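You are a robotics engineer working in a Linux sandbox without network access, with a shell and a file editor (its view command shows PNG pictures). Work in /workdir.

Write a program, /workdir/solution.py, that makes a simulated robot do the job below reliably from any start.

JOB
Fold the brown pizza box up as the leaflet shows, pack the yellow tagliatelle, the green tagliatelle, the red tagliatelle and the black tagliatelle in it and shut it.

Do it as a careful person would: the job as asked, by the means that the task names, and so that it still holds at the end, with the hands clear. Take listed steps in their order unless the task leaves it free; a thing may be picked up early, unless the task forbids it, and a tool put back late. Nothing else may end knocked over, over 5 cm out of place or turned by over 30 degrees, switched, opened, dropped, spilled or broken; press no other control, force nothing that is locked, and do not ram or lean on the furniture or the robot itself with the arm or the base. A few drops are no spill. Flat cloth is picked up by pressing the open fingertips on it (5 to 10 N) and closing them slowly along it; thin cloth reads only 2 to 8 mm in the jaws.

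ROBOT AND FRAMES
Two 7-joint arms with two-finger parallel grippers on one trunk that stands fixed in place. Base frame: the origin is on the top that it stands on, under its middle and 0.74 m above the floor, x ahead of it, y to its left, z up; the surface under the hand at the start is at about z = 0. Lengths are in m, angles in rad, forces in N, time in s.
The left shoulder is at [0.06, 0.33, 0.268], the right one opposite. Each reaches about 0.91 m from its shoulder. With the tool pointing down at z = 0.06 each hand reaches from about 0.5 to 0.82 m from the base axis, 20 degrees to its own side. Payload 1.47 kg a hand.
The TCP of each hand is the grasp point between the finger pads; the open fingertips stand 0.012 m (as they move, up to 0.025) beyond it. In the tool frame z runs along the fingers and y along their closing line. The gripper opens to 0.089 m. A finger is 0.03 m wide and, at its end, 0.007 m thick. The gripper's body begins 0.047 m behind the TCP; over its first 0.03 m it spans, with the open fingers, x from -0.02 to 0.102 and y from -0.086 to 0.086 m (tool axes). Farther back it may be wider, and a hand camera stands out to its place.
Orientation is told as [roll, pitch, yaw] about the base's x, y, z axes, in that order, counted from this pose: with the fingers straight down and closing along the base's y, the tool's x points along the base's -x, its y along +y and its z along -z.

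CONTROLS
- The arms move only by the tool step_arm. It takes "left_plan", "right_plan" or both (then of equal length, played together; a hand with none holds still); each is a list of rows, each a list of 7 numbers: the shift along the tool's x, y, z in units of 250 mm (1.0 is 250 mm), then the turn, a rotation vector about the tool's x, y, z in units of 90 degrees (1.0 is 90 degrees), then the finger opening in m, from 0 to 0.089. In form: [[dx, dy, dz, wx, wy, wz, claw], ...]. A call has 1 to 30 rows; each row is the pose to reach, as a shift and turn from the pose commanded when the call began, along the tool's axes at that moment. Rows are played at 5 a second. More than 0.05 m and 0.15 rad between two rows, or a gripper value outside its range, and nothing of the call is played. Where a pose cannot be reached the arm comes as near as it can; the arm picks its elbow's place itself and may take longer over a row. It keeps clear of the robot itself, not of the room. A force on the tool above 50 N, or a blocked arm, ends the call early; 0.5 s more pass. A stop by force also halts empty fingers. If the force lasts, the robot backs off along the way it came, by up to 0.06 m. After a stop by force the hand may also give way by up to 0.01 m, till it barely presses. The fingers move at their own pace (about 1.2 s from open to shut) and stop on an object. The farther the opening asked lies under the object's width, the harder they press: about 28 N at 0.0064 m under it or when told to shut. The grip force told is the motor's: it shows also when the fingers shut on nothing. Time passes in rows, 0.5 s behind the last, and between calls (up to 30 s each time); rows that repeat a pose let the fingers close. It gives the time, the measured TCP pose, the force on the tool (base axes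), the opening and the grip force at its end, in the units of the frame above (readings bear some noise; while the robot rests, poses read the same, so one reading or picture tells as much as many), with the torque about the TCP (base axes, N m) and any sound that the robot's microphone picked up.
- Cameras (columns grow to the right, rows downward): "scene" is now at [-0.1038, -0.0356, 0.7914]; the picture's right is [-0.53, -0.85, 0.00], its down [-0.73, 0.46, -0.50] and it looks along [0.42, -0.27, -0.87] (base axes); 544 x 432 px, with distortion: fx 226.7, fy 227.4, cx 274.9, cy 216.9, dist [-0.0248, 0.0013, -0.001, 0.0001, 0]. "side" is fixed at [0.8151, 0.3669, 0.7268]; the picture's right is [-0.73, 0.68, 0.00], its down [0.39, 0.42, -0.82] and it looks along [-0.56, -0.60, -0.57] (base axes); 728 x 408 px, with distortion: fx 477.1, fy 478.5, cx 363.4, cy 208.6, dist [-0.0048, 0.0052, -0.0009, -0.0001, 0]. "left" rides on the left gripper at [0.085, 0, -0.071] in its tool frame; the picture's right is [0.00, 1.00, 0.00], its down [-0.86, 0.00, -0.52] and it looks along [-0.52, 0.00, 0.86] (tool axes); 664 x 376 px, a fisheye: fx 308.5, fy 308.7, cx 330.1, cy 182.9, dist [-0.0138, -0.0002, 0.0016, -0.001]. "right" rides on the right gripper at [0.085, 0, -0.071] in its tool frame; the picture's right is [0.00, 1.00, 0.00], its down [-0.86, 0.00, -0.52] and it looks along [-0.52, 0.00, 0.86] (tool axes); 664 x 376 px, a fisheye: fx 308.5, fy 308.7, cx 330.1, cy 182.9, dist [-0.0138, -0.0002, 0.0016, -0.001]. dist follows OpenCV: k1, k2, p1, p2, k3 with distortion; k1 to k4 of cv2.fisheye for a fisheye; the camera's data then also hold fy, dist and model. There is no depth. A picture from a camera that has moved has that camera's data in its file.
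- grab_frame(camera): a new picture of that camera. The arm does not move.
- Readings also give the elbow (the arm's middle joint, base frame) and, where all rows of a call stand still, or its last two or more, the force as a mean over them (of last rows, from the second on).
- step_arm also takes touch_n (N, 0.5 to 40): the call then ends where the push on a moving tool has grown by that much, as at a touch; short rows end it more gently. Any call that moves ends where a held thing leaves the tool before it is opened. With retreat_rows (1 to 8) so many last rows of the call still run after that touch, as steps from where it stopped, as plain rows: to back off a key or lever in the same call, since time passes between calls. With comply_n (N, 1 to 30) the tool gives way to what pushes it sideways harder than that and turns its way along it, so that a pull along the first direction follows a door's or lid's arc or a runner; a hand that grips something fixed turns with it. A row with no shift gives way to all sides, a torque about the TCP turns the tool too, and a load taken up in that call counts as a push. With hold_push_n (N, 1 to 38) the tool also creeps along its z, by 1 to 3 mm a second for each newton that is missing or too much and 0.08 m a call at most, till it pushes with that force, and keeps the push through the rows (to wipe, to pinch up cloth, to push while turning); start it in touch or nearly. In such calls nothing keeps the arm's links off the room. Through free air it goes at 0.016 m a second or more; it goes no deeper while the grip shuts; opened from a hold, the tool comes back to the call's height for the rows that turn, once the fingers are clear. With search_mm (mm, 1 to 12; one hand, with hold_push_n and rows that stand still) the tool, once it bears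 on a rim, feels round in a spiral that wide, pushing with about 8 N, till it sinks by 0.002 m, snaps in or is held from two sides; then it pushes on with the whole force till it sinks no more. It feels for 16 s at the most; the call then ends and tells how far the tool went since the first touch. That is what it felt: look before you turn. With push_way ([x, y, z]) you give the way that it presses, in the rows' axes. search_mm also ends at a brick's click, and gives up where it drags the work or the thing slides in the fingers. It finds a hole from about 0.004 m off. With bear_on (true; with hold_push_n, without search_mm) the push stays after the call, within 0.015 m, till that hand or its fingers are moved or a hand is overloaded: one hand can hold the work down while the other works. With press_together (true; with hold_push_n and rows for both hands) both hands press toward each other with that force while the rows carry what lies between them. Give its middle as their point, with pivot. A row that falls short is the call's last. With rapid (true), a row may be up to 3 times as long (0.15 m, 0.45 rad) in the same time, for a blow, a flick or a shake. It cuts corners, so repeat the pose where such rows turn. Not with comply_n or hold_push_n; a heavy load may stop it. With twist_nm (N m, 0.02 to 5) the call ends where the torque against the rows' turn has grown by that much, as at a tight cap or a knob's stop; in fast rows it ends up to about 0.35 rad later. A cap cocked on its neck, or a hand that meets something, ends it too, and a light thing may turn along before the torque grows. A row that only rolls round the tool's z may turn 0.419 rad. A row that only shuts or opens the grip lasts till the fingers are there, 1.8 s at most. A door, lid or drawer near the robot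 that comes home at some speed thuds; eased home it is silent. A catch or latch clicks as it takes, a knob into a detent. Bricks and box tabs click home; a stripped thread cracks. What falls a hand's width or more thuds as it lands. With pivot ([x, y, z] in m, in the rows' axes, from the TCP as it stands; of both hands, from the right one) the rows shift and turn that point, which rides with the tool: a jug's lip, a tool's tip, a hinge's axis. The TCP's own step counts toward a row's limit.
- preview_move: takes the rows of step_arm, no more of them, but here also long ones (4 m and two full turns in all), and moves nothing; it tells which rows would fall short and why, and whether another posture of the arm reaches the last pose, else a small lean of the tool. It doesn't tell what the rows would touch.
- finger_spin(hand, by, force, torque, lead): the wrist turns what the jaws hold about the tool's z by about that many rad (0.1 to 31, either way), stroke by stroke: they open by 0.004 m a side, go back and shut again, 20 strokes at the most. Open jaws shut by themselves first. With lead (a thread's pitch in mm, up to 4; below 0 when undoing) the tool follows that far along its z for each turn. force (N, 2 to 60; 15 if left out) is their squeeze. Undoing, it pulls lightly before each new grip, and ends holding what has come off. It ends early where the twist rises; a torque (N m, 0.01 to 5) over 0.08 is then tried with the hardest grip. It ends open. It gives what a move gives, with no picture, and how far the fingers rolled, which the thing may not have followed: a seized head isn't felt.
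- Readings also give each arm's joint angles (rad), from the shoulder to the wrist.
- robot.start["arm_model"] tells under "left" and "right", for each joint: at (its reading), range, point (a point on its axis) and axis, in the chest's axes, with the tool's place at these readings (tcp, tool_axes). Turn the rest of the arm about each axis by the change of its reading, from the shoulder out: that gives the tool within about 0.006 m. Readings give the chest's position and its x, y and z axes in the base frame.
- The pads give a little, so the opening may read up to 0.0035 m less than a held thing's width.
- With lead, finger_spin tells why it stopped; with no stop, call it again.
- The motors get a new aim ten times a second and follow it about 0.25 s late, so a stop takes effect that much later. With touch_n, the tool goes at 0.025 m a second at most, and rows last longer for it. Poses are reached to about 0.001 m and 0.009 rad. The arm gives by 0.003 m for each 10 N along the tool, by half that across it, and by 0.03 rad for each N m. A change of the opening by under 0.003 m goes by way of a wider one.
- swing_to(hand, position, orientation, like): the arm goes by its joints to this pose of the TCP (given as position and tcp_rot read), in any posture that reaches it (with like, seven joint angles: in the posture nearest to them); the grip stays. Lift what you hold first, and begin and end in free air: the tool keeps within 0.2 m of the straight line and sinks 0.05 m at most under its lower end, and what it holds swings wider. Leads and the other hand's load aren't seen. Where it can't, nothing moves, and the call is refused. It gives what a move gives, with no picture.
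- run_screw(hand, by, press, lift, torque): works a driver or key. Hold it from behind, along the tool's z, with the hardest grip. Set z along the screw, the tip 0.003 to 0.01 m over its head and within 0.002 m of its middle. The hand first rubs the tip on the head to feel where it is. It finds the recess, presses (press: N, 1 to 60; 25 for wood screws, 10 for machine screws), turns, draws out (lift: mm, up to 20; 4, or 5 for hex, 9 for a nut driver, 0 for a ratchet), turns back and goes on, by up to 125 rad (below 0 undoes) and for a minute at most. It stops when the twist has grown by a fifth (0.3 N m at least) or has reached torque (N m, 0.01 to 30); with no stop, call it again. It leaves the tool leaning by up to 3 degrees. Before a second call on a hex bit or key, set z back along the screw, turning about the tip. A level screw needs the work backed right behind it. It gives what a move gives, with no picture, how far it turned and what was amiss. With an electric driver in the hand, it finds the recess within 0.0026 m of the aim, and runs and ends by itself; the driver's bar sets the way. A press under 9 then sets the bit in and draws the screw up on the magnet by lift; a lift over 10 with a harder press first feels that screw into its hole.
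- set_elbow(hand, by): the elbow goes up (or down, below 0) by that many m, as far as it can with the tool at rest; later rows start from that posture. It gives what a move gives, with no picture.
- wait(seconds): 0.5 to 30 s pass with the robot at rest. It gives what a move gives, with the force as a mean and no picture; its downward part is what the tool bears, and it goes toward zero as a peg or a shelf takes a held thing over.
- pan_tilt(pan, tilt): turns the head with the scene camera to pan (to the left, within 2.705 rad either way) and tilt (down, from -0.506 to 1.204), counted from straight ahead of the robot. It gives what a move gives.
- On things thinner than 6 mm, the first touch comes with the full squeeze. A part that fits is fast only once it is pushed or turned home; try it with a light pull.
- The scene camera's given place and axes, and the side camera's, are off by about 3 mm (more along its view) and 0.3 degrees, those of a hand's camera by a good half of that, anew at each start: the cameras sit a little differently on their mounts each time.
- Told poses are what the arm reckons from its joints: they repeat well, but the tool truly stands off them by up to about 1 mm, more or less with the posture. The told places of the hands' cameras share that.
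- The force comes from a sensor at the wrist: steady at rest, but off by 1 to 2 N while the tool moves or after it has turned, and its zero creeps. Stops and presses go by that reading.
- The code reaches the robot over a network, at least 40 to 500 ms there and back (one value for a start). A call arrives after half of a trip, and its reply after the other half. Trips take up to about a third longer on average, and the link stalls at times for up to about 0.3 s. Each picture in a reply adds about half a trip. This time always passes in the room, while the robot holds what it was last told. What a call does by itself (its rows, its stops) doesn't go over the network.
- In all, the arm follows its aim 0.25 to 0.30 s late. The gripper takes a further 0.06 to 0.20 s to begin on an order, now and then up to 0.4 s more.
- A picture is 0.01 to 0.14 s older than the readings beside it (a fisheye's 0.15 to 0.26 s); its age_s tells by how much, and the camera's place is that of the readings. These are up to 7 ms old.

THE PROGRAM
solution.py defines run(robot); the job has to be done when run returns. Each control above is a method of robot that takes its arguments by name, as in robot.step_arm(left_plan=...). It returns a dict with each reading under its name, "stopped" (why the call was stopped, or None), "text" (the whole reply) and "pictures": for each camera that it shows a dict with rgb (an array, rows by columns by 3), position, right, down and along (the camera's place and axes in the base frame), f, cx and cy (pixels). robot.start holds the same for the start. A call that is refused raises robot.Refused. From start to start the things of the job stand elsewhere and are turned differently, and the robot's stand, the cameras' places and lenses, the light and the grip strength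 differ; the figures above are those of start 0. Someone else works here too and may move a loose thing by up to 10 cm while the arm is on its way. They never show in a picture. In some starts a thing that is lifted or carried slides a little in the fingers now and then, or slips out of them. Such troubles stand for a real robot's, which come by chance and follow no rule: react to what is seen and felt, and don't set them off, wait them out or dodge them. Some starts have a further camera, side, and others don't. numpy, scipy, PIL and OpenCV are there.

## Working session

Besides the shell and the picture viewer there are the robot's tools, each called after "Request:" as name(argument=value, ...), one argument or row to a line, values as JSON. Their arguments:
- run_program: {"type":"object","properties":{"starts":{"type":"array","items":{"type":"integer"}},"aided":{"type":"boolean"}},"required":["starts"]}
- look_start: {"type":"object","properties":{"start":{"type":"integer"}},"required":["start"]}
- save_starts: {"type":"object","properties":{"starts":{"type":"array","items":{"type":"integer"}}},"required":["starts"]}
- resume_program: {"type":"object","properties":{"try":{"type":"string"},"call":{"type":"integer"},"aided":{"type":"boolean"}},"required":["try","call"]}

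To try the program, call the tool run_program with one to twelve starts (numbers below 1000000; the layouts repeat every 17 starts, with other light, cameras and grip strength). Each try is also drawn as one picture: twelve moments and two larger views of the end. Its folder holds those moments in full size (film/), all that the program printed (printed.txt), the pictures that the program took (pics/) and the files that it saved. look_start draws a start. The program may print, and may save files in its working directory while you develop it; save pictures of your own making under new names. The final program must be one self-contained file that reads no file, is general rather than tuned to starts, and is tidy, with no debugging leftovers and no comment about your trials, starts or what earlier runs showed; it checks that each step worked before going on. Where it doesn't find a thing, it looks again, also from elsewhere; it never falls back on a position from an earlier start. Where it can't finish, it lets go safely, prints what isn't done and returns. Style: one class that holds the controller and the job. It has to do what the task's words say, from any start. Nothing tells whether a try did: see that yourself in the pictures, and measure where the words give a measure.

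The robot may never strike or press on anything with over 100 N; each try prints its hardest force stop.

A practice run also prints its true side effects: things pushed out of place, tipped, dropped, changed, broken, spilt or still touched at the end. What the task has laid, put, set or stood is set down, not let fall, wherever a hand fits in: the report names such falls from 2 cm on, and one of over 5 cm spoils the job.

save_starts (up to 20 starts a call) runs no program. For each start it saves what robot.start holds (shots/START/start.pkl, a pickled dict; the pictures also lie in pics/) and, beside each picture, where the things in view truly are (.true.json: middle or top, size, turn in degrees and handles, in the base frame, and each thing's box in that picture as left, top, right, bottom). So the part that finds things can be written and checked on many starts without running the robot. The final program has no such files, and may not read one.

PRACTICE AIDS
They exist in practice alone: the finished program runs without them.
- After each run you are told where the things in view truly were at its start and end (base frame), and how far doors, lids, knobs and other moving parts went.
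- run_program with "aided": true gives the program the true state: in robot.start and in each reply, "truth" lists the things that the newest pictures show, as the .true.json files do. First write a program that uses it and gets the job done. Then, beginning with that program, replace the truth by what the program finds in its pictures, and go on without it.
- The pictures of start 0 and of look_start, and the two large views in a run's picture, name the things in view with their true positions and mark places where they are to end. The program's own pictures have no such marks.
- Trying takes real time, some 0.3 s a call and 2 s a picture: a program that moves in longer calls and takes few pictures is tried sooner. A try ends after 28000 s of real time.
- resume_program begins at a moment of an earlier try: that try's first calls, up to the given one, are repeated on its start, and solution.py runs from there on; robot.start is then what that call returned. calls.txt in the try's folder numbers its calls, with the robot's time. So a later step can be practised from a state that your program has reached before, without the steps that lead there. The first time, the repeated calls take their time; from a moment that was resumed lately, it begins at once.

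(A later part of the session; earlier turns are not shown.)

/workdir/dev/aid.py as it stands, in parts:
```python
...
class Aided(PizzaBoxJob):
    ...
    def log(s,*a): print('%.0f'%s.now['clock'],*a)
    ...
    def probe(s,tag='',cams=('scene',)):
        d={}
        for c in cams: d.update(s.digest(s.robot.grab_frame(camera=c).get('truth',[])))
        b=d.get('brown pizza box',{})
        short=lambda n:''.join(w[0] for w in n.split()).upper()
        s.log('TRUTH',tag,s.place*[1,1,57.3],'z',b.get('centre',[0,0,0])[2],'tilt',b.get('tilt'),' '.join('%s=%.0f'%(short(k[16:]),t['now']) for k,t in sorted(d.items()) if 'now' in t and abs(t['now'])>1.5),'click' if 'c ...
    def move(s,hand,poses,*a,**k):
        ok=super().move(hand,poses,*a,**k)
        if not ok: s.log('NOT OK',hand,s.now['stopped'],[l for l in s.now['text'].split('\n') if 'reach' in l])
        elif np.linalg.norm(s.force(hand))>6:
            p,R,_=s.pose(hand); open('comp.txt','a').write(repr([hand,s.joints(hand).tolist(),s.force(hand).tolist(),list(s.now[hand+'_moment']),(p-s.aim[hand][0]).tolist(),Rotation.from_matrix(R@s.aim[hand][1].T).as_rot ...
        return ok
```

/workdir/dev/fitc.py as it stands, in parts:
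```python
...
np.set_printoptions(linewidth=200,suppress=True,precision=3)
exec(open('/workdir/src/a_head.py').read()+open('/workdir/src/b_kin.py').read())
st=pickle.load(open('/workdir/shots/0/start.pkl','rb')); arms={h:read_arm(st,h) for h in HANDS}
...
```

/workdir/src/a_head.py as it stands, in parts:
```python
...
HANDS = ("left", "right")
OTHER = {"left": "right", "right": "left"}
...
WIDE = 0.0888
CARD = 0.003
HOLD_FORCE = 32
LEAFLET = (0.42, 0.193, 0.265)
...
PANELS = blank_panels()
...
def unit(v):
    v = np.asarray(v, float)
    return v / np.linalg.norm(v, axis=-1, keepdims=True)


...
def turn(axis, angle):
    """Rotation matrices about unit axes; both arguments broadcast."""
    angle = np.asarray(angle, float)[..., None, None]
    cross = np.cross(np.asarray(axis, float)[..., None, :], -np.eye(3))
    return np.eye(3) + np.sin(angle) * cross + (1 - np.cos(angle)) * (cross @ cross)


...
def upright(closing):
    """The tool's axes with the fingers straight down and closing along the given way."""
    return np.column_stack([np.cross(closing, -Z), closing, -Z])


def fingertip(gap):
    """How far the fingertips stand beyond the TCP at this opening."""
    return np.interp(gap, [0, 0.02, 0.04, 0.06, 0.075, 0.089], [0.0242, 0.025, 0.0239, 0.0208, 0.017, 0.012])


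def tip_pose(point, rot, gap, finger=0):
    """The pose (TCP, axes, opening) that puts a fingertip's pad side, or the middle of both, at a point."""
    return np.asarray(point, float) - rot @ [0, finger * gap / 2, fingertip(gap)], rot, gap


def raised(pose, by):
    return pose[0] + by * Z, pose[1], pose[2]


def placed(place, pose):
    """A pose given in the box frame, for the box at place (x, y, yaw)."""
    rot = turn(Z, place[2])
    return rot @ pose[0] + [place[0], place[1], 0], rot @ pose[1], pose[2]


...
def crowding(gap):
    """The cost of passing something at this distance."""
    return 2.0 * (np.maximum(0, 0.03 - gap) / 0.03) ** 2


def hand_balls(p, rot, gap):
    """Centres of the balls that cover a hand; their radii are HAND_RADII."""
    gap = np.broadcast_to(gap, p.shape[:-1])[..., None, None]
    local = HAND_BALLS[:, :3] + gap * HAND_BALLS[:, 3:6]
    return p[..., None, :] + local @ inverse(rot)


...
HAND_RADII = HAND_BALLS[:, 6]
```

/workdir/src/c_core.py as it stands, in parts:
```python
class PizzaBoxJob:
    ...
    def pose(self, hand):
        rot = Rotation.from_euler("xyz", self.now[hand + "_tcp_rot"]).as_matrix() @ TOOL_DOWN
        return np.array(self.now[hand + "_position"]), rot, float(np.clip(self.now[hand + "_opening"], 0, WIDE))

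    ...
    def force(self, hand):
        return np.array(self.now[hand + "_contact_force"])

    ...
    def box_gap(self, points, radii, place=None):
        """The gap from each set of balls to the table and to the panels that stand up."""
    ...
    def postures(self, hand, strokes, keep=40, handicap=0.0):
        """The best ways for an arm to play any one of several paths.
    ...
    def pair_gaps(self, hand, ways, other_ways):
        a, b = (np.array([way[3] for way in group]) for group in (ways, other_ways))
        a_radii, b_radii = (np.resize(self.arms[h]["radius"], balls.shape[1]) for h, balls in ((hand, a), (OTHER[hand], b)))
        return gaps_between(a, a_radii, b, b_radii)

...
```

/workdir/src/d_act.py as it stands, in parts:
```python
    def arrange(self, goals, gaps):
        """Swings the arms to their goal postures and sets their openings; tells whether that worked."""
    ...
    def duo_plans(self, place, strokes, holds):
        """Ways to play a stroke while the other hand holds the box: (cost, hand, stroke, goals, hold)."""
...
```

```bash
cd /workdir; cat src/d_act.py dev/aid.py dev/x3.py dev/mk.sh dev/fake.py
```

```text
    def arrange(self, goals, gaps):
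        """Swings the arms to their goal postures and sets their openings; tells whether that worked."""
        for hand, gap in gaps.items():
            if gap < self.aim[hand][2] - 0.003:
                self.grip(hand, gap)
        swings = self.schedule(goals)
        try:
            if swings is None or not all(self.swing(hand, q) for hand, q in swings):
                return False
        except self.robot.Refused as refusal:
            self.log("refused", refusal)
            return False
        for hand, gap in gaps.items():
            if gap > self.aim[hand][2] + 0.003:
                self.grip(hand, gap)
        return True

    def solo_plans(self, strokes, hands=HANDS, handicap=0.0):
        """Ways to play one of the strokes with one hand, best first: (cost, hand, stroke, goals)."""
        plans = []
        for hand in hands:
            for cost, which, q, swept in self.postures(hand, strokes, 6, handicap):
                for rest in self.waiting_postures(OTHER[hand], swept)[:1]:
                    shift = np.abs(rest - self.joints(OTHER[hand])).max()
                    plans.append((cost + 0.15 * shift + 0.2 * (shift > 0), hand, which, {hand: q, OTHER[hand]: rest}))
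        return sorted(plans, key=lambda plan: plan[0])

    def duo_plans(self, place, strokes, holds):
        """Ways to play a stroke while the other hand holds the box: (cost, hand, stroke, goals, hold)."""
        strokes, holds = ([[placed(place, pose) for pose in path] for path in paths] for paths in (strokes, holds))
        plans = []
        for hand in HANDS:
            ways = self.postures(hand, strokes, 20)
            props = self.postures(OTHER[hand], holds, 120) if ways else []
            if props:
                gaps = self.pair_gaps(hand, ways, props)
                cost = np.array([way[0] for way in ways])[:, None] + [way[0] for way in props] + crowding(gaps)
                for i, j in enumerate(np.where(gaps > 0, cost, np.inf).argmin(1)):
                    if gaps[i, j] > 0:
                        plans.append((cost[i, j], hand, ways[i][1], {hand: ways[i][2], OTHER[hand]: props[j][2]}, props[j][1]))
        return sorted(plans, key=lambda plan: plan[0])

    # ---- strokes, in the box frame ----

    def hold_strokes(self, points, away_from):
        """Ways to press the shut fingertips on one of the points."""
        holds = []
        for point in points:
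            point = np.array([*point, CARD])
            away = unit((point - away_from) * [1, 1, 0])
            for lean, yaw in itertools.product((0.0, 0.3), np.arange(6) * np.pi / 3):
                rot = turn(np.cross(Z, away), lean) @ upright(turn(Z, yaw) @ away)
                touch = tip_pose(point + Z * (np.abs(rot[2, :2]) @ [0.013, 0.006]), rot, 0.0)
                hold = [raised(touch, 0.085), touch]
                if self.box_gap(hand_balls(*touch)[2:], HAND_RADII[2:], (0, 0, 0)) > 0.003:
                    holds.append(hold)
        return holds

    def press(self, hand, hold):
        """Presses the box straight down on the table."""
        touch = placed(self.place, hold[1])
        self.move(hand, [raised(touch, 0.008)])
        self.move(hand, [raised(touch, -0.007)], step=0.008)
        for _ in range(4):
            error = self.force(hand) - HOLD_FORCE * Z
            self.log("press", hand, self.force(hand))
            if np.linalg.norm(error) < 5:
                return True
            p, rot, gap = self.aim[hand]
            self.move(hand, [(p + np.clip(error / 3300, -0.005, 0.005), rot, gap)])
        return self.force(hand)[2] > HOLD_FORCE / 2

    def withdraw(self, hand, height=0.09):
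        """Takes a hand straight up till its fingertips are at the given height."""
        p, rot, gap = self.aim[hand]
        rise = height - (p + rot[:, 2] * fingertip(gap))[2]
        if rise > 0.002:
            self.move(hand, [raised(self.aim[hand], rise)])

    def lift_stroke(self, edge, out, finger, path):
        """An open hand's poses for a path (outward, up) of one fingertip from a flap's free edge."""
        rot = turn(np.cross(out, Z), -0.04) @ upright(finger * out)
        return [tip_pose(np.array(edge) + u * out + z * Z, rot, WIDE, finger) for u, z in path]

    def fold_path(self, length, angle):
        """The fingertip's path that takes a flap by its edge and folds it over to the given angle."""
        path = [((length - 0.004) * np.cos(t), (length - 0.002) * np.sin(t) - 0.0045)
                for t in np.radians([6, 9, 13, 19, 27, 37, 48, 59, 70])]
        grip = length - 0.013
        for t in np.radians(np.linspace(90, angle, 5)):
            path.append((grip * np.cos(t) + CARD / 2 * np.sin(t), CARD / 2 + grip * np.sin(t) - CARD / 2 * np.cos(t)))
        return [(u - length, z) for u, z in path]

    def lift_plan(self, edges, out, path, hold_points):
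        outline = [(0.008, 0.09), (0.008, 0), *path[::3], path[-1], (path[-1][0], 0.09)]
        options = list(itertools.product(edges, (1, -1)))
        strokes = [self.lift_stroke(edge, out, finger, outline) for edge, finger in options]
        return options, strokes, self.hold_strokes(hold_points, np.mean(edges, 0) + out * (path[-1][0] / 2 - WIDE / 2))

    def engage(self, strokes, holds):
        """Brings one hand to a stroke's start and presses the box down with the other."""
        for cost, hand, which, goals, hold in self.duo_plans(self.place, strokes, holds)[:4]:
            self.log("plan", round(cost, 2), hand, which, hold, goals)
            if self.arrange(goals, {hand: strokes[which][0][2], OTHER[hand]: 0.0}):
                self.press(OTHER[hand], holds[hold])
                return hand, which
        return None, None

    def lift(self, hand, edge, out, finger, path):
        """Sets a finger pad against a flap's edge and takes the flap along the path."""
        way = turn(Z, self.place[2]) @ out

        def poses(points):
            return [placed(self.place, pose) for pose in self.lift_stroke(edge, out, finger, points)]

        self.move(hand, poses([(0.008, 0.01)]))
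        self.move(hand, poses([(0.008, -0.0015)]), step=0.006)
        floor = (self.pose(hand)[0] - poses([(0.008, 0)])[0][0])[2] - 0.0003
        self.log("floor", round(floor, 4), self.force(hand))
        for reach in (0.003, 0.006, 0.009):
            self.move(hand, poses([(0.005, floor), (-reach, floor)] if reach < 0.004 else [(-reach, floor)]), step=0.004)
            found = (self.pose(hand)[0] - poses([(0, 0)])[0][0]) @ way
            self.log("edge", round(found, 4), self.force(hand))
            if self.force(hand) @ way > 5:
                break
        nudge = [(-0.0035, 0.0015), (-0.0035, 0.003), (-0.004, 0.005), (-0.004, 0.007), (-0.004, 0.009), (-0.004, 0.009),
                 (0.003, 0.009), (0.003, 0.001), (0.0, 0.001)]
        self.move(hand, poses([(u + found, z + floor) for u, z in nudge + path]), step=0.01)
        self.log("end", self.force(hand), np.round(self.pose(hand)[0] - self.aim[hand][0], 4))

    def fold_flap(self, name, angle, offsets, hold_points):
        _, crease, out, outline = PANELS[name]
        length = ((outline - crease) @ out).max()
        edges = [(crease + length * out + offset * np.cross(Z, out)) * [1, 1, 0] for offset in offsets]
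        path = self.fold_path(length, angle)
        options, strokes, holds = self.lift_plan(edges, out, path, hold_points)
        hand, which = self.engage(strokes, holds)
        if hand is None:
            return False
        self.lift(hand, options[which][0], out, options[which][1], path)
        self.probe("folded")
        way = turn(Z, self.place[2]) @ out
        p, rot, gap = self.aim[hand]
        self.move(hand, [(p + 0.012 * Z + 0.006 * way, rot, gap), (p + 0.05 * Z + 0.03 * way, rot, gap)])
        self.withdraw(hand)
        self.withdraw(OTHER[hand])
        return True

    def slide(self, goal, walls):
        """Takes the box by one of its standing walls and slides it to another place."""
        strokes = []
        for (point, out), finger in itertools.product(walls, (1, -1)):
            rot = upright(finger * out)
            over, shut = tip_pose([*point, 0.02] + 0.006 * out, rot, 0.05), tip_pose([*point, 0.02] + 0 * out, rot, 0.0)
            strokes.append([placed(self.place, raised(over, 0.07)), placed(self.place, over), placed(self.place, shut),
                            placed((np.array(self.place) + goal) / 2, shut), placed(goal, shut), placed(goal, over),
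                            placed(goal, raised(over, 0.07))])
        for cost, hand, which, goals in self.solo_plans(strokes)[:4]:
            self.log("slide", round(cost, 2), hand, which)
            if self.arrange(goals, {hand: 0.05}):
                stroke = strokes[which]
                self.move(hand, stroke[1:2])
                self.move(hand, [stroke[2]] * 5)
                self.log("pinch", self.now[hand + "_opening"], self.force(hand))
                self.move(hand, stroke[3:5], step=0.02, turn_step=0.08)
                self.grip(hand, 0.05)
                self.move(hand, stroke[5:])
                self.place = np.array(goal)
                return True
        return False


import time
np.set_printoptions(linewidth=200,suppress=True,precision=3)
class Aided(PizzaBoxJob):
    def __init__(s,robot,leaflet=None):
        if 'arm_model' not in robot.start: robot.start['arm_model']=ARM_MODEL
        s.known={}
        super().__init__(robot)
        if leaflet is not None: s.leaflet=np.array([leaflet[0],leaflet[1],np.radians(leaflet[2])])
        s.digest(robot.start.get('truth',[])); s.t0=time.time()
    def log(s,*a): print('%.0f'%s.now['clock'],*a)
    def digest(s,truth):
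        d={t['name']:t for t in truth}; s.known.update(d)
        if 'leaflet' in d: s.leaflet=np.array([*d['leaflet']['centre'][:2],np.radians(d['leaflet']['yaw'])])
        for k,t in d.items():
            if 'now' in t: s.folds[k[16:]]=t['now']
        if 'brown pizza box' in d:
            b=d['brown pizza box']; o=np.array(b['centre'][:2]); yaw=np.radians(b['yaw'])
            num=0;den=0
            for k,t in d.items():
                if 'pivot' in t:
                    n=k[16:]; R,sh=panel_frames((0,0,0),s.folds)[n]
                    if n in('lid flap','lid','wall top','back wall','front wall'):
                        m=(R@PANELS[n][1]+sh)[:2]; v=np.array(t['pivot'][:2])-o; w=m@m
                        num+=w*wrap(np.arctan2(v[1],v[0])-np.arctan2(m[1],m[0])-yaw); den+=w
            s.place=np.array([*o,yaw+num/(den+0.005)])
        return d
    def probe(s,tag='',cams=('scene',)):
        d={}
        for c in cams: d.update(s.digest(s.robot.grab_frame(camera=c).get('truth',[])))
        b=d.get('brown pizza box',{})
        short=lambda n:''.join(w[0] for w in n.split()).upper()
        s.log('TRUTH',tag,s.place*[1,1,57.3],'z',b.get('centre',[0,0,0])[2],'tilt',b.get('tilt'),' '.join('%s=%.0f'%(short(k[16:]),t['now']) for k,t in sorted(d.items()) if 'now' in t and abs(t['now'])>1.5),'click' if 'click' in s.heard else '','(%.0fs)'%(time.time()-s.t0))
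    def move(s,hand,poses,*a,**k):
        ok=super().move(hand,poses,*a,**k)
        if not ok: s.log('NOT OK',hand,s.now['stopped'],[l for l in s.now['text'].split('\n') if 'reach' in l])
        elif np.linalg.norm(s.force(hand))>6:
            p,R,_=s.pose(hand); open('comp.txt','a').write(repr([hand,s.joints(hand).tolist(),s.force(hand).tolist(),list(s.now[hand+'_moment']),(p-s.aim[hand][0]).tolist(),Rotation.from_matrix(R@s.aim[hand][1].T).as_rotvec().tolist()])+'\n')
        return ok
def run(robot):
    j=Aided(robot,(0.467,-0.085,-88)); h='left'; j.probe('begin')
    R0=j.aim[h][1]; out=-X
    finger=1 if R0[:,1]@out>0 else -1
    def W(pose): return placed(j.place,pose)
    def pad(u,z,roll=-0.04):
        rot=turn(np.cross(out,Z),roll)@upright(finger*out)
        return W(tip_pose(out*(0.1446+u)+Z*z,rot,WIDE,finger))
    def narrow(u,z,roll=0.0):
        rot=turn(np.cross(out,Z),roll)@upright(np.cross(Z,out)*sg)
        return W(tip_pose(out*(0.1446+u+0.015)+Z*z,rot,0.0))
    def trial(P,F,tag):
        ref=P(0,0)[0]; R=P(0,0)[1]; way=turn(Z,j.place[2])@out
        j.move(h,[P(0.005,0.012)]); j.move(h,[P(0.004,-0.0007)],step=0.005); f0=j.force(h); z0=(j.pose(h)[0]-ref)[2]
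        zs=[0,0,0,0,0,0,0,1,2.5,4,6,8,10,12,14,16,18]; us=[2,0,-1,-2,-2,-2,-2]+[-2]*10
        j.move(h,[P(u/1000-0.053*(1-np.cos(np.arcsin(z/53))),z/1000-0.0005) for u,z in zip(us,zs)],hold_push_n=F,push_way=(R.T@-way).tolist())
        at=j.pose(h)[0]-ref
        j.digest(robot.grab_frame(camera=h).get('truth',[]))
        print(tag,F,'%.1f'%j.now['clock'],'f0',f0,'%.1f'%(z0*1000),'F',j.force(h),'H',j.force('right'),'u %.1f z %.1f'%(at@way*1000,at[2]*1000),'ANGLE',j.folds['left side'],j.place*[1,1,57.3])
        j.aim[h]=j.pose(h); p,R,g=j.aim[h]
        j.move(h,[(p+way*0.02,R,g)],step=0.01); j.aim[h]=(*j.pose(h)[:2],g)
        j.digest(robot.grab_frame(camera=h).get('truth',[])); print('   released',j.folds['left side'])
        j.move(h,[P(0.012,0.03),P(-0.02,0.03),P(-0.02,0.002,-0.01),P(-0.02,0.002,-0.01),P(-0.02,0.015)],step=0.02)
    trial(pad,7,'pad'); trial(pad,5,'pad'); trial(pad,10,'pad')
    sg=-1 if (turn(Z,np.pi/2)@R0)[:,1]@np.cross(Z,out)<0 else 1
    sg=-sg
    j.move(h,[raised(j.aim[h],0.05)]); j.grip(h,0.0); j.move(h,[narrow(0.005,0.06)]); print(j.aim[h][1][:,0],j.joints(h))
    trial(narrow,7,'narrow'); trial(narrow,5,'narrow'); trial(narrow,10,'narrow')
#!/bin/bash
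cd /workdir; cat src/*.py dev/model.py dev/aid.py $1 > solution.py; python -c "import ast;ast.parse(open('solution.py').read())"
import sys,pickle,json,glob,time
import numpy as np
class Fake:
    class Refused(Exception): pass
    def __init__(s,n,ns):
        s.ns=ns; s.start=pickle.load(open('/workdir/shots/%d/start.pkl'%n,'rb')); tr={}
        for f in glob.glob('/workdir/shots/%d/pics/*.true.json'%n):
            for t in json.load(open(f))['things']: tr[t['name']]=t
        s.start['truth']=list(tr.values()); s.state=dict(s.start); s.state['truth']=[]; s.arms={h:ns['read_arm'](s.start,h) for h in('left','right')}
    def set(s,h,q):
        p,R=s.ns['forward'](s.arms[h],q)[:2]; s.state[h+'_joint angles']=list(q); s.state[h+'_position']=list(p)
        s.state[h+'_tcp_rot']=list(s.ns['Rotation'].from_matrix(R@s.ns['TOOL_DOWN']).as_euler('xyz'))
    def swing_to(s,hand,position,orientation,like):
        s.state['clock']+=0.9+np.abs(np.array(like)-s.state[hand+'_joint angles']).max()/0.88; s.set(hand,np.array(like)); return dict(s.state)
    def step_arm(s,left_plan=None,right_plan=None,**kw):
        Rot=s.ns['Rotation']
        for h,rows in(('left',left_plan),('right',right_plan)):
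            if rows is None: continue
            q=np.array(s.state[h+'_joint angles']); p,R=s.ns['forward'](s.arms[h],q)[:2]
            for r in rows: q=s.ns['follow'](s.arms[h],q,p+R@np.array(r[:3])*0.25,R@Rot.from_rotvec(np.array(r[3:6])*np.pi/2).as_matrix())
            s.set(h,q); s.state[h+'_opening']=rows[-1][6]; s.state['clock']+=0.6+0.2*len(rows); s.state[h+'_contact_force']=[0,0,25]
        return dict(s.state)
    def grab_frame(s,camera): return {'truth':[]}
if __name__=='__main__':
    ns={}; exec(compile(open('/workdir/solution.py').read(),'/workdir/solution.py','exec'),ns); ns['run'](Fake(int(sys.argv[1]),ns))
```

View /workdir/start0/pics/000_scene.png

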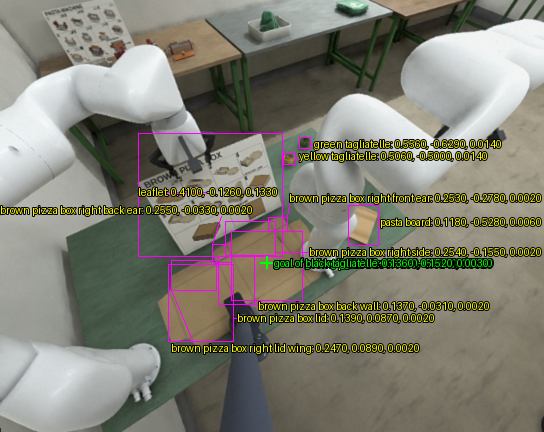

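View /workdir/start0/pics/000_side.png

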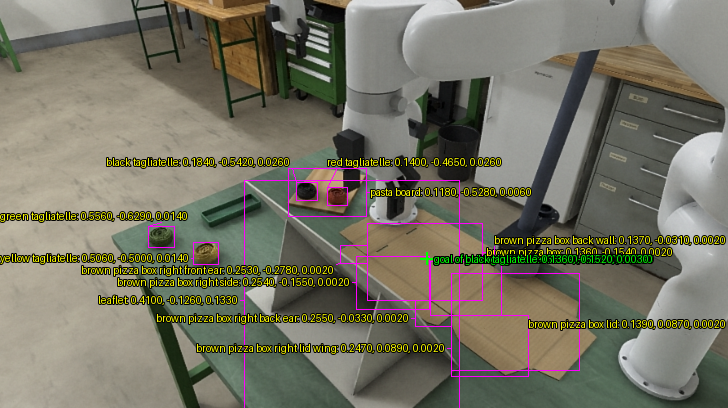

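```bash
cd /workdir; ls runs; ls runs/017*; ls runs/009*/*; cat dev/x1.py dev/x2.py; cat dev/last.sh; cat dev/vis.py
```

```text
002_start0
003_start0
004_start2
005_start2
006_start2
007_start2
008_start2
009_start11
010_start11
011_start11
012_start0
012_start14
012_start3
012_start6
013_start11
014_start11
015_start11
016_start11
017_start11
calls.txt
comp.txt
film
film.png
pics
printed.txt
solution.py
runs/009_start11/calls.txt
runs/009_start11/film.png
runs/009_start11/printed.txt
runs/009_start11/solution.py

runs/009_start11/film:
00_0s.png
01_10s.png
02_10s.png
03_16s.png
04_23s.png
05_23s.png
06_30s.png
07_30s.png
08_43s.png
09_43s.png
10_43s.png
11_43s.png

runs/009_start11/pics:
000_left.json
000_left.png
000_right.json
000_right.png
000_scene.json
000_scene.png
000_side.json
000_side.png
007_right.json
007_right.png
009_right.json
009_right.png
012_right.json
012_right.png
014_right.json
014_right.png
016_right.json
016_right.png
018_right.json
018_right.png
021_right.json
021_right.png
023_right.json
023_right.png
026_right.json
026_right.png
028_right.json
028_right.png
031_right.json
031_right.png
032_left.json
032_left.png
033_scene.json
033_scene.png
def run(robot):
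    j=Aided(robot)
    grid=[(x,y) for x in(-0.05,0,0.05) for y in(-0.13,-0.07,0.07,0.13)]
    j.fold_flap('right side',143,(-0.05,0,0.05),grid); j.probe('rs')
    j.slide((0.24,-0.02,0.0),[((0.0916,y),X) for y in(-0.05,0,0.05)]); j.probe('slid')
    j.fold_flap('left side',143,(-0.06,0,0.06),grid); j.probe('ls')
def run(robot):
    j=Aided(robot,(0.467,-0.085,-88)); h='right'; j.probe('begin')
    R0=j.aim[h][1]; out=X
    finger=1 if R0[:,1]@X>0 else -1
    def W(pose): return placed(j.place,pose)
    def pose(u,z,roll=-0.04,pitch=0.0):
        rot=turn(out,pitch)@turn(np.cross(out,Z),roll)@upright(finger*out)
        return W(tip_pose([0.1446+u,0.0,z+0.012*abs(np.sin(pitch))],rot,WIDE,finger))
    def trial(pre,pitch=0.0,step=0.004,roll=-0.04,down=0.0003):
        P=lambda u,z:pose(u,z,roll,pitch)
        j.move(h,[P(0.007,0.012)]); j.move(h,[P(0.007,-0.002)],step=0.005)
        floor=(j.pose(h)[0]-P(0.007,0)[0])[2]; fz=j.force(h)[2]
        z=floor-down
        j.move(h,[P(0.003,z),P(-pre,z),P(-pre-0.0003,z+0.004),P(-pre-0.001,z+0.009)],step=step)
        F=j.force(h); j.robot.grab_frame
        d=j.digest(robot.grab_frame(camera='right').get('truth',[]))
        print('pre',pre,'pitch',pitch,'step',step,'down',down,'floor %.4f %.1f'%(floor,fz),'F',F,'err',(j.pose(h)[0]-j.aim[h][0])*1000,'ANGLE',j.folds['right side'],j.place*[1,1,57.3])
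        j.move(h,[P(0.008,0.011),pose(0.008,0.025),pose(-0.015,0.025),pose(-0.015,0.002,-0.01),pose(-0.015,0.002,-0.01),pose(-0.015,0.012)],step=0.02)
    trial(0.003); trial(0.005); trial(0.002); trial(0.004,step=0.002); trial(0.004,down=0.002)
    trial(0.003,0.15); trial(0.003,0.3);  trial(0.003,-0.15); trial(0.003,0.45)
#!/bin/bash
cd /workdir; R=$(ls -dt runs/* | head -1); echo $R; date; cat $R/printed.txt; ls $R/pics | grep png | tr '\n' ' '
import numpy as np,cv2,json,glob,pickle
def load(f):
    c=json.load(open(f[:-4]+'.json'))
    for k in('position','right','down','along','dist'): c[k]=np.array(c[k],float)
    c['rgb']=cv2.imread(f)[:,:,::-1].copy(); return c
def project(c,P):
    d=np.asarray(P,float)-c['position']; x=d@c['right'];y=d@c['down'];z=d@c['along']; k=c['dist']
    if c['model']=='fisheye':
        r=np.hypot(x,y)+1e-12; t=np.arctan2(r,z); t2=t*t
        s=t*(1+t2*(k[0]+t2*(k[1]+t2*(k[2]+t2*k[3]))))/r
        u,v=x*s,y*s; ok=t<1.05
    else:
        ok=z>0.02; z=np.where(ok,z,1); x=x/z;y=y/z; r2=x*x+y*y; ok&=r2<3
        g=1+r2*(k[0]+r2*(k[1]+r2*k[4])); u=x*g+2*k[2]*x*y+k[3]*(r2+2*x*x); v=y*g+k[2]*(r2+2*y*y)+2*k[3]*x*y
    u=c['cx']+c['f']*u; v=c['cy']+c['fy']*v
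    H,W=c['rgb'].shape[:2]
    return u,v,ok&(u>=0)&(v>=0)&(u<=W-1)&(v<=H-1)
def ortho(c,o,yaw,xr,yr,res,z=0.003):
    # image: columns = box x, rows = -box y
    xs=np.arange(xr[0],xr[1],res); ys=np.arange(yr[1],yr[0],-res); X,Y=np.meshgrid(xs,ys)
    cs,sn=np.cos(yaw),np.sin(yaw)
    P=np.stack([o[0]+cs*X-sn*Y,o[1]+sn*X+cs*Y,X*0+z],-1)
    u,v,ok=project(c,P)
    im=cv2.remap(c['rgb'],u.astype('f4'),v.astype('f4'),cv2.INTER_CUBIC); im[~ok]=0
    return im
def grid(im,xr,yr,res,step=0.02):
    im=im.copy()
    for x in np.arange(np.ceil(xr[0]/step)*step,xr[1],step):
        u=int(round((x-xr[0])/res)); cv2.line(im,(u,0),(u,6),(255,0,0),1); cv2.putText(im,'%d'%round(x*1000),(u-10,16),0,0.33,(255,255,0),1)
        for y in np.arange(np.ceil(yr[0]/step)*step,yr[1],step):
            v=int(round((yr[1]-y)/res)); cv2.circle(im,(u,v),1,(255,0,0),-1)
    for y in np.arange(np.ceil(yr[0]/step)*step,yr[1],step):
        v=int(round((yr[1]-y)/res)); cv2.putText(im,'%d'%round(y*1000),(0,v+4),0,0.33,(255,255,0),1)
    return im
```

```bash
cd /workdir; cp src/d_act.py dev/d_act_old.py; python - <<'E'
s=open('src/d_act.py').read()
a=s.index('    def duo_plans'); b=s.index('    def slide')
new='''    def duo_plans(self, place, strokes, holds, handicap=0.0):
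        """Ways to play a stroke while the other hand holds the box: (cost, hand, stroke, goals, hold)."""
        handicap = np.broadcast_to(handicap, (len(strokes), len(holds)))
        strokes, holds = ([[placed(place, pose) for pose in path] for path in paths] for paths in (strokes, holds))
        plans = []
        for hand in HANDS:
            ways = self.postures(hand, strokes, 24, handicap.min(1))
            props = self.postures(OTHER[hand], holds, 160) if ways else []
            if props:
                gaps = self.pair_gaps(hand, ways, props)
                extra = (handicap - handicap.min(1, keepdims=True))[np.ix_([w[1] for w in ways], [w[1] for w in props])]
                cost = np.array([way[0] for way in ways])[:, None] + [way[0] for way in props] + crowding(gaps) + extra
                for i, j in enumerate(np.where(gaps > 0, cost, np.inf).argmin(1)):
                    if gaps[i, j] > 0:
                        plans.append((cost[i, j], hand, ways[i][1], {hand: ways[i][2], OTHER[hand]: props[j][2]}, props[j][1]))
        return sorted(plans, key=lambda plan: plan[0])

    # ---- strokes, in the box frame ----

    def hold_strokes(self, points, away_from):
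        """Ways to press the shut fingertips on one of the points."""
        holds = []
        for point in points:
            point = np.array([*point, CARD])
            away = unit((point - away_from) * [1, 1, 0])
            for lean, yaw in itertools.product((0.0, 0.3), np.arange(6) * np.pi / 3):
                rot = turn(np.cross(Z, away), lean) @ upright(turn(Z, yaw) @ away)
                touch = tip_pose(point + Z * (np.abs(rot[2, :2]) @ [0.013, 0.006]), rot, 0.0)
                hold = [raised(touch, 0.085), touch]
                if self.box_gap(hand_balls(*touch)[2:], HAND_RADII[2:], (0, 0, 0)) > 0.003:
                    holds.append(hold)
        return holds

    def press(self, hand, hold, push):
        """Presses on the box with the given push (box frame)."""
        touch, wanted = placed(self.place, hold[1]), -turn(Z, self.place[2]) @ push
        self.move(hand, [raised(touch, 0.008)])
        self.move(hand, [raised(touch, -0.009)], step=0.009)
        for _ in range(4):
            error = self.force(hand) - wanted
            self.log("press", hand, self.force(hand))
            if np.linalg.norm(error) < 0.13 * np.linalg.norm(wanted):
                return True
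            p, rot, gap = self.aim[hand]
            self.move(hand, [(p + np.clip(error / 3000, -0.005, 0.005), rot, gap)])
        return self.force(hand)[2] > wanted[2] / 2

    def withdraw(self, hand, height=0.09):
        """Takes a hand straight up till its fingertips are at the given height."""
        p, rot, gap = self.aim[hand]
        rise = height - (p + rot[:, 2] * fingertip(gap))[2]
        if rise > 0.002:
            self.move(hand, [raised(self.aim[hand], rise)])

    def edge_stroke(self, crease, out, face, path):
        """A hand's poses for a path (outward from a crease, up) of the lower edge of one of its faces."""
        kind, sign = face
        if kind == "pad":
            rot, gap, offset = turn(np.cross(out, Z), -0.04) @ upright(sign * out), WIDE, [0, sign * WIDE / 2, 0]
        else:
            rot, gap = turn(np.cross(out, Z), 0.015) @ upright(sign * np.cross(Z, out)), 0.0
            offset = [sign * 0.015, 0, 0]
        return [tip_pose(crease + u * out + z * Z - rot @ offset, rot, gap) for u, z in path]

    def push_path(self, length, start, end):
        """The path of a finger's edge that pushes a flap, raised to the start angle, over to the end angle."""
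        path = [(length * np.cos(t) + CARD / 2 * np.sin(t), max(0.003, length * np.sin(t) - 0.017 + 0.004 * t))
                for t in np.radians(np.linspace(start, 80, 5))]
        grip = length - 0.012
        for t in np.radians(np.linspace(92, end, 5)):
            path.append((grip * np.cos(t) + CARD / 2 * np.sin(t), CARD / 2 + grip * np.sin(t) - CARD / 2 * np.cos(t)))
        return path

    def engage(self, strokes, holds, handicap, push):
        """Brings one hand to a stroke's start and presses the box down with the other."""
        for cost, hand, which, goals, hold in self.duo_plans(self.place, strokes, holds, handicap)[:4]:
            self.log("plan", round(cost, 2), hand, which, holds[hold][1][0])
            if self.arrange(goals, {hand: strokes[which][0][2], OTHER[hand]: 0.0}):
                self.press(OTHER[hand], holds[hold], push)
                return hand, which
        return None, None

    def pry(self, hand, poses, length, way, preload=17):
        """Pushes hard against a flat flap's edge and carries it up by friction."""
        self.move(hand, poses([(length + 0.007, 0.01)]))
        self.move(hand, poses([(length + 0.007, -0.0012)]), step=0.006)
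        floor = (self.pose(hand)[0] - poses([(length, 0)])[0][0])[2]
        low = floor - 0.0008
        self.log("floor", round(floor, 4), self.force(hand))
        reach = length - 0.004
        self.move(hand, poses([(length + 0.001, low), (reach, low)]), step=0.006)
        for _ in range(3):
            short = preload - self.force(hand) @ way
            self.log("edge", round(reach - length, 4), self.force(hand), (self.pose(hand)[0] - self.aim[hand][0]) * 1000)
            if short < 5:
                break
            reach -= min(0.005, short / 2800)
            self.move(hand, poses([(reach, low)]))
        give = (self.pose(hand)[0] - self.aim[hand][0]) @ way
        shift = reach + give - length
        radius = length - give - max(0, preload - self.force(hand) @ way) / 2800
        arc = [(shift + radius * np.cos(t), floor + CARD / 2 * (1 - np.cos(t)) + radius * np.sin(t))
               for t in np.radians([3, 8, 15, 24, 34, 45, 55])]
        self.move(hand, poses(arc))
        self.log("arc", round(shift, 4), self.force(hand), self.force(OTHER[hand]))
        return shift

    def fold_flap(self, name, angle, offsets, hold_points, faces=(("pad", 1), ("pad", -1), ("rim", 1), ("rim", -1))):
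        _, crease, out, outline = PANELS[name]
        length, along = ((outline - crease) @ out).max(), np.cross(Z, out)
        path = self.push_path(length, 25, angle)
        sketch = [(length + 0.008, 0.09), (length + 0.008, 0), path[2], path[5], path[7], path[-1], (path[-1][0], 0.09)]
        options = [(crease * [1, 1, 0] + offset * along, out, face) for offset in offsets for face in faces]
        strokes = [self.edge_stroke(*option, sketch) for option in options]
        holds = self.hold_strokes(hold_points, crease)
        lever = np.array([[(hold[1][0] + hold[1][1][:, 2] * 0.024 - option[0]) @ along for hold in holds] for option in options])
        hand, which = self.engage(strokes, holds, (lever / 0.05) ** 2, 7 * out - HOLD_FORCE * Z)
        if hand is None:
            return False
        self.log(options[which])
        way, shift = turn(Z, self.place[2]) @ out, 0.0
        place = self.place.copy()

        def poses(points):
            return [placed(place, pose) for pose in self.edge_stroke(*options[which], [(u + shift, z) for u, z in points])]

        shift = self.pry(hand, poses, length, way)
        self.probe("pried", (hand,))
        around = [((length + 0.006) * np.cos(t), (length + 0.006) * np.sin(t)) for t in np.radians([55, 40, 25])]
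        self.move(hand, poses(around + [(length + 0.008, 0.012), (length + 0.004, 0.004)]))
        self.probe("released", (hand,))
        self.move(hand, poses(path))
        self.log("over", self.force(hand))
        self.probe("folded", (hand,))
        self.move(hand, poses([(path[-1][0] + 0.012, 0.06), (path[-1][0] + 0.02, 0.09)]))
        self.withdraw(OTHER[hand])
        return True

'''
open('src/d_act.py','w').write(s[:a]+new+s[b:])
s=open('src/a_head.py').read().replace('HOLD_FORCE = 32','HOLD_FORCE = 38'); open('src/a_head.py','w').write(s)
s=open('dev/aid.py').read(); a=s.index("        elif np.linalg.norm(s.force(hand))>6:"); b=s.index("        return ok")
open('dev/aid.py','w').write(s[:a]+s[b:])
E
cat > dev/x1.py <<'E'
def run(robot):
    j=Aided(robot)
    grid=[(x,y) for x in(-0.06,-0.02) for y in(-0.06,-0.03,0,0.03,0.06)]
    faces=(("pad",1),("pad",-1)) if j.place[0]>0.183 else (("rim",1),("rim",-1))
    j.fold_flap('right side',143,(-0.06,-0.03,0,0.03,0.06),grid,faces); j.probe('rs')
E
dev/mk.sh dev/x1.py; for n in 0 2 3 5 6 10 11 13 14 15; do echo == $n; python dev/fake.py $n | grep -E "plan|array"; done
```

```text
== 0
0 plan 4.12 left 8 [-0.067  0.031  0.03 ]
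14 (array([0.092, 0.06 , 0.   ]), array([1., 0., 0.]), ('rim', 1))
== 2
0 plan 2.25 left 7 [-0.067  0.031  0.028]
18 (array([0.092, 0.03 , 0.   ]), array([1., 0., 0.]), ('rim', -1))
== 3
0 plan 7.5 left 8 [-0.02  -0.03   0.027]
2 plan 7.64 left 8 [-0.02  -0.03   0.027]
2 plan 7.85 left 8 [-0.02  -0.03   0.027]
2 plan 11.34 left 8 [-0.026 -0.063  0.03 ]
== 5
== 6
0 plan 4.59 left 2 [-0.067  0.031  0.03 ]
16 (array([ 0.092, -0.03 ,  0.   ]), array([1., 0., 0.]), ('pad', 1))
== 10
0 plan 1.91 left 7 [-0.067  0.031  0.03 ]
17 (array([0.092, 0.03 , 0.   ]), array([1., 0., 0.]), ('rim', -1))
== 11
0 plan 4.29 left 7 [-0.067 -0.031  0.03 ]
1 plan 4.29 left 7 [-0.067 -0.031  0.03 ]
1 plan 4.34 left 3 [-0.067  0.031  0.028]
15 (array([ 0.092, -0.03 ,  0.   ]), array([1., 0., 0.]), ('pad', -1))
== 13
0 plan 5.05 right 0 [-0.067  0.     0.03 ]
1 plan 5.07 left 5 [-0.067  0.063  0.028]
16 (array([0.092, 0.   , 0.   ]), array([1., 0., 0.]), ('pad', -1))
== 14
0 plan 1.38 right 1 [-0.067 -0.063  0.028]
19 (array([ 0.092, -0.06 ,  0.   ]), array([1., 0., 0.]), ('rim', -1))
== 15
0 plan 3.81 right 6 [-0.067 -0.031  0.03 ]
14 (array([0.092, 0.03 , 0.   ]), array([1., 0., 0.]), ('pad', 1))
```

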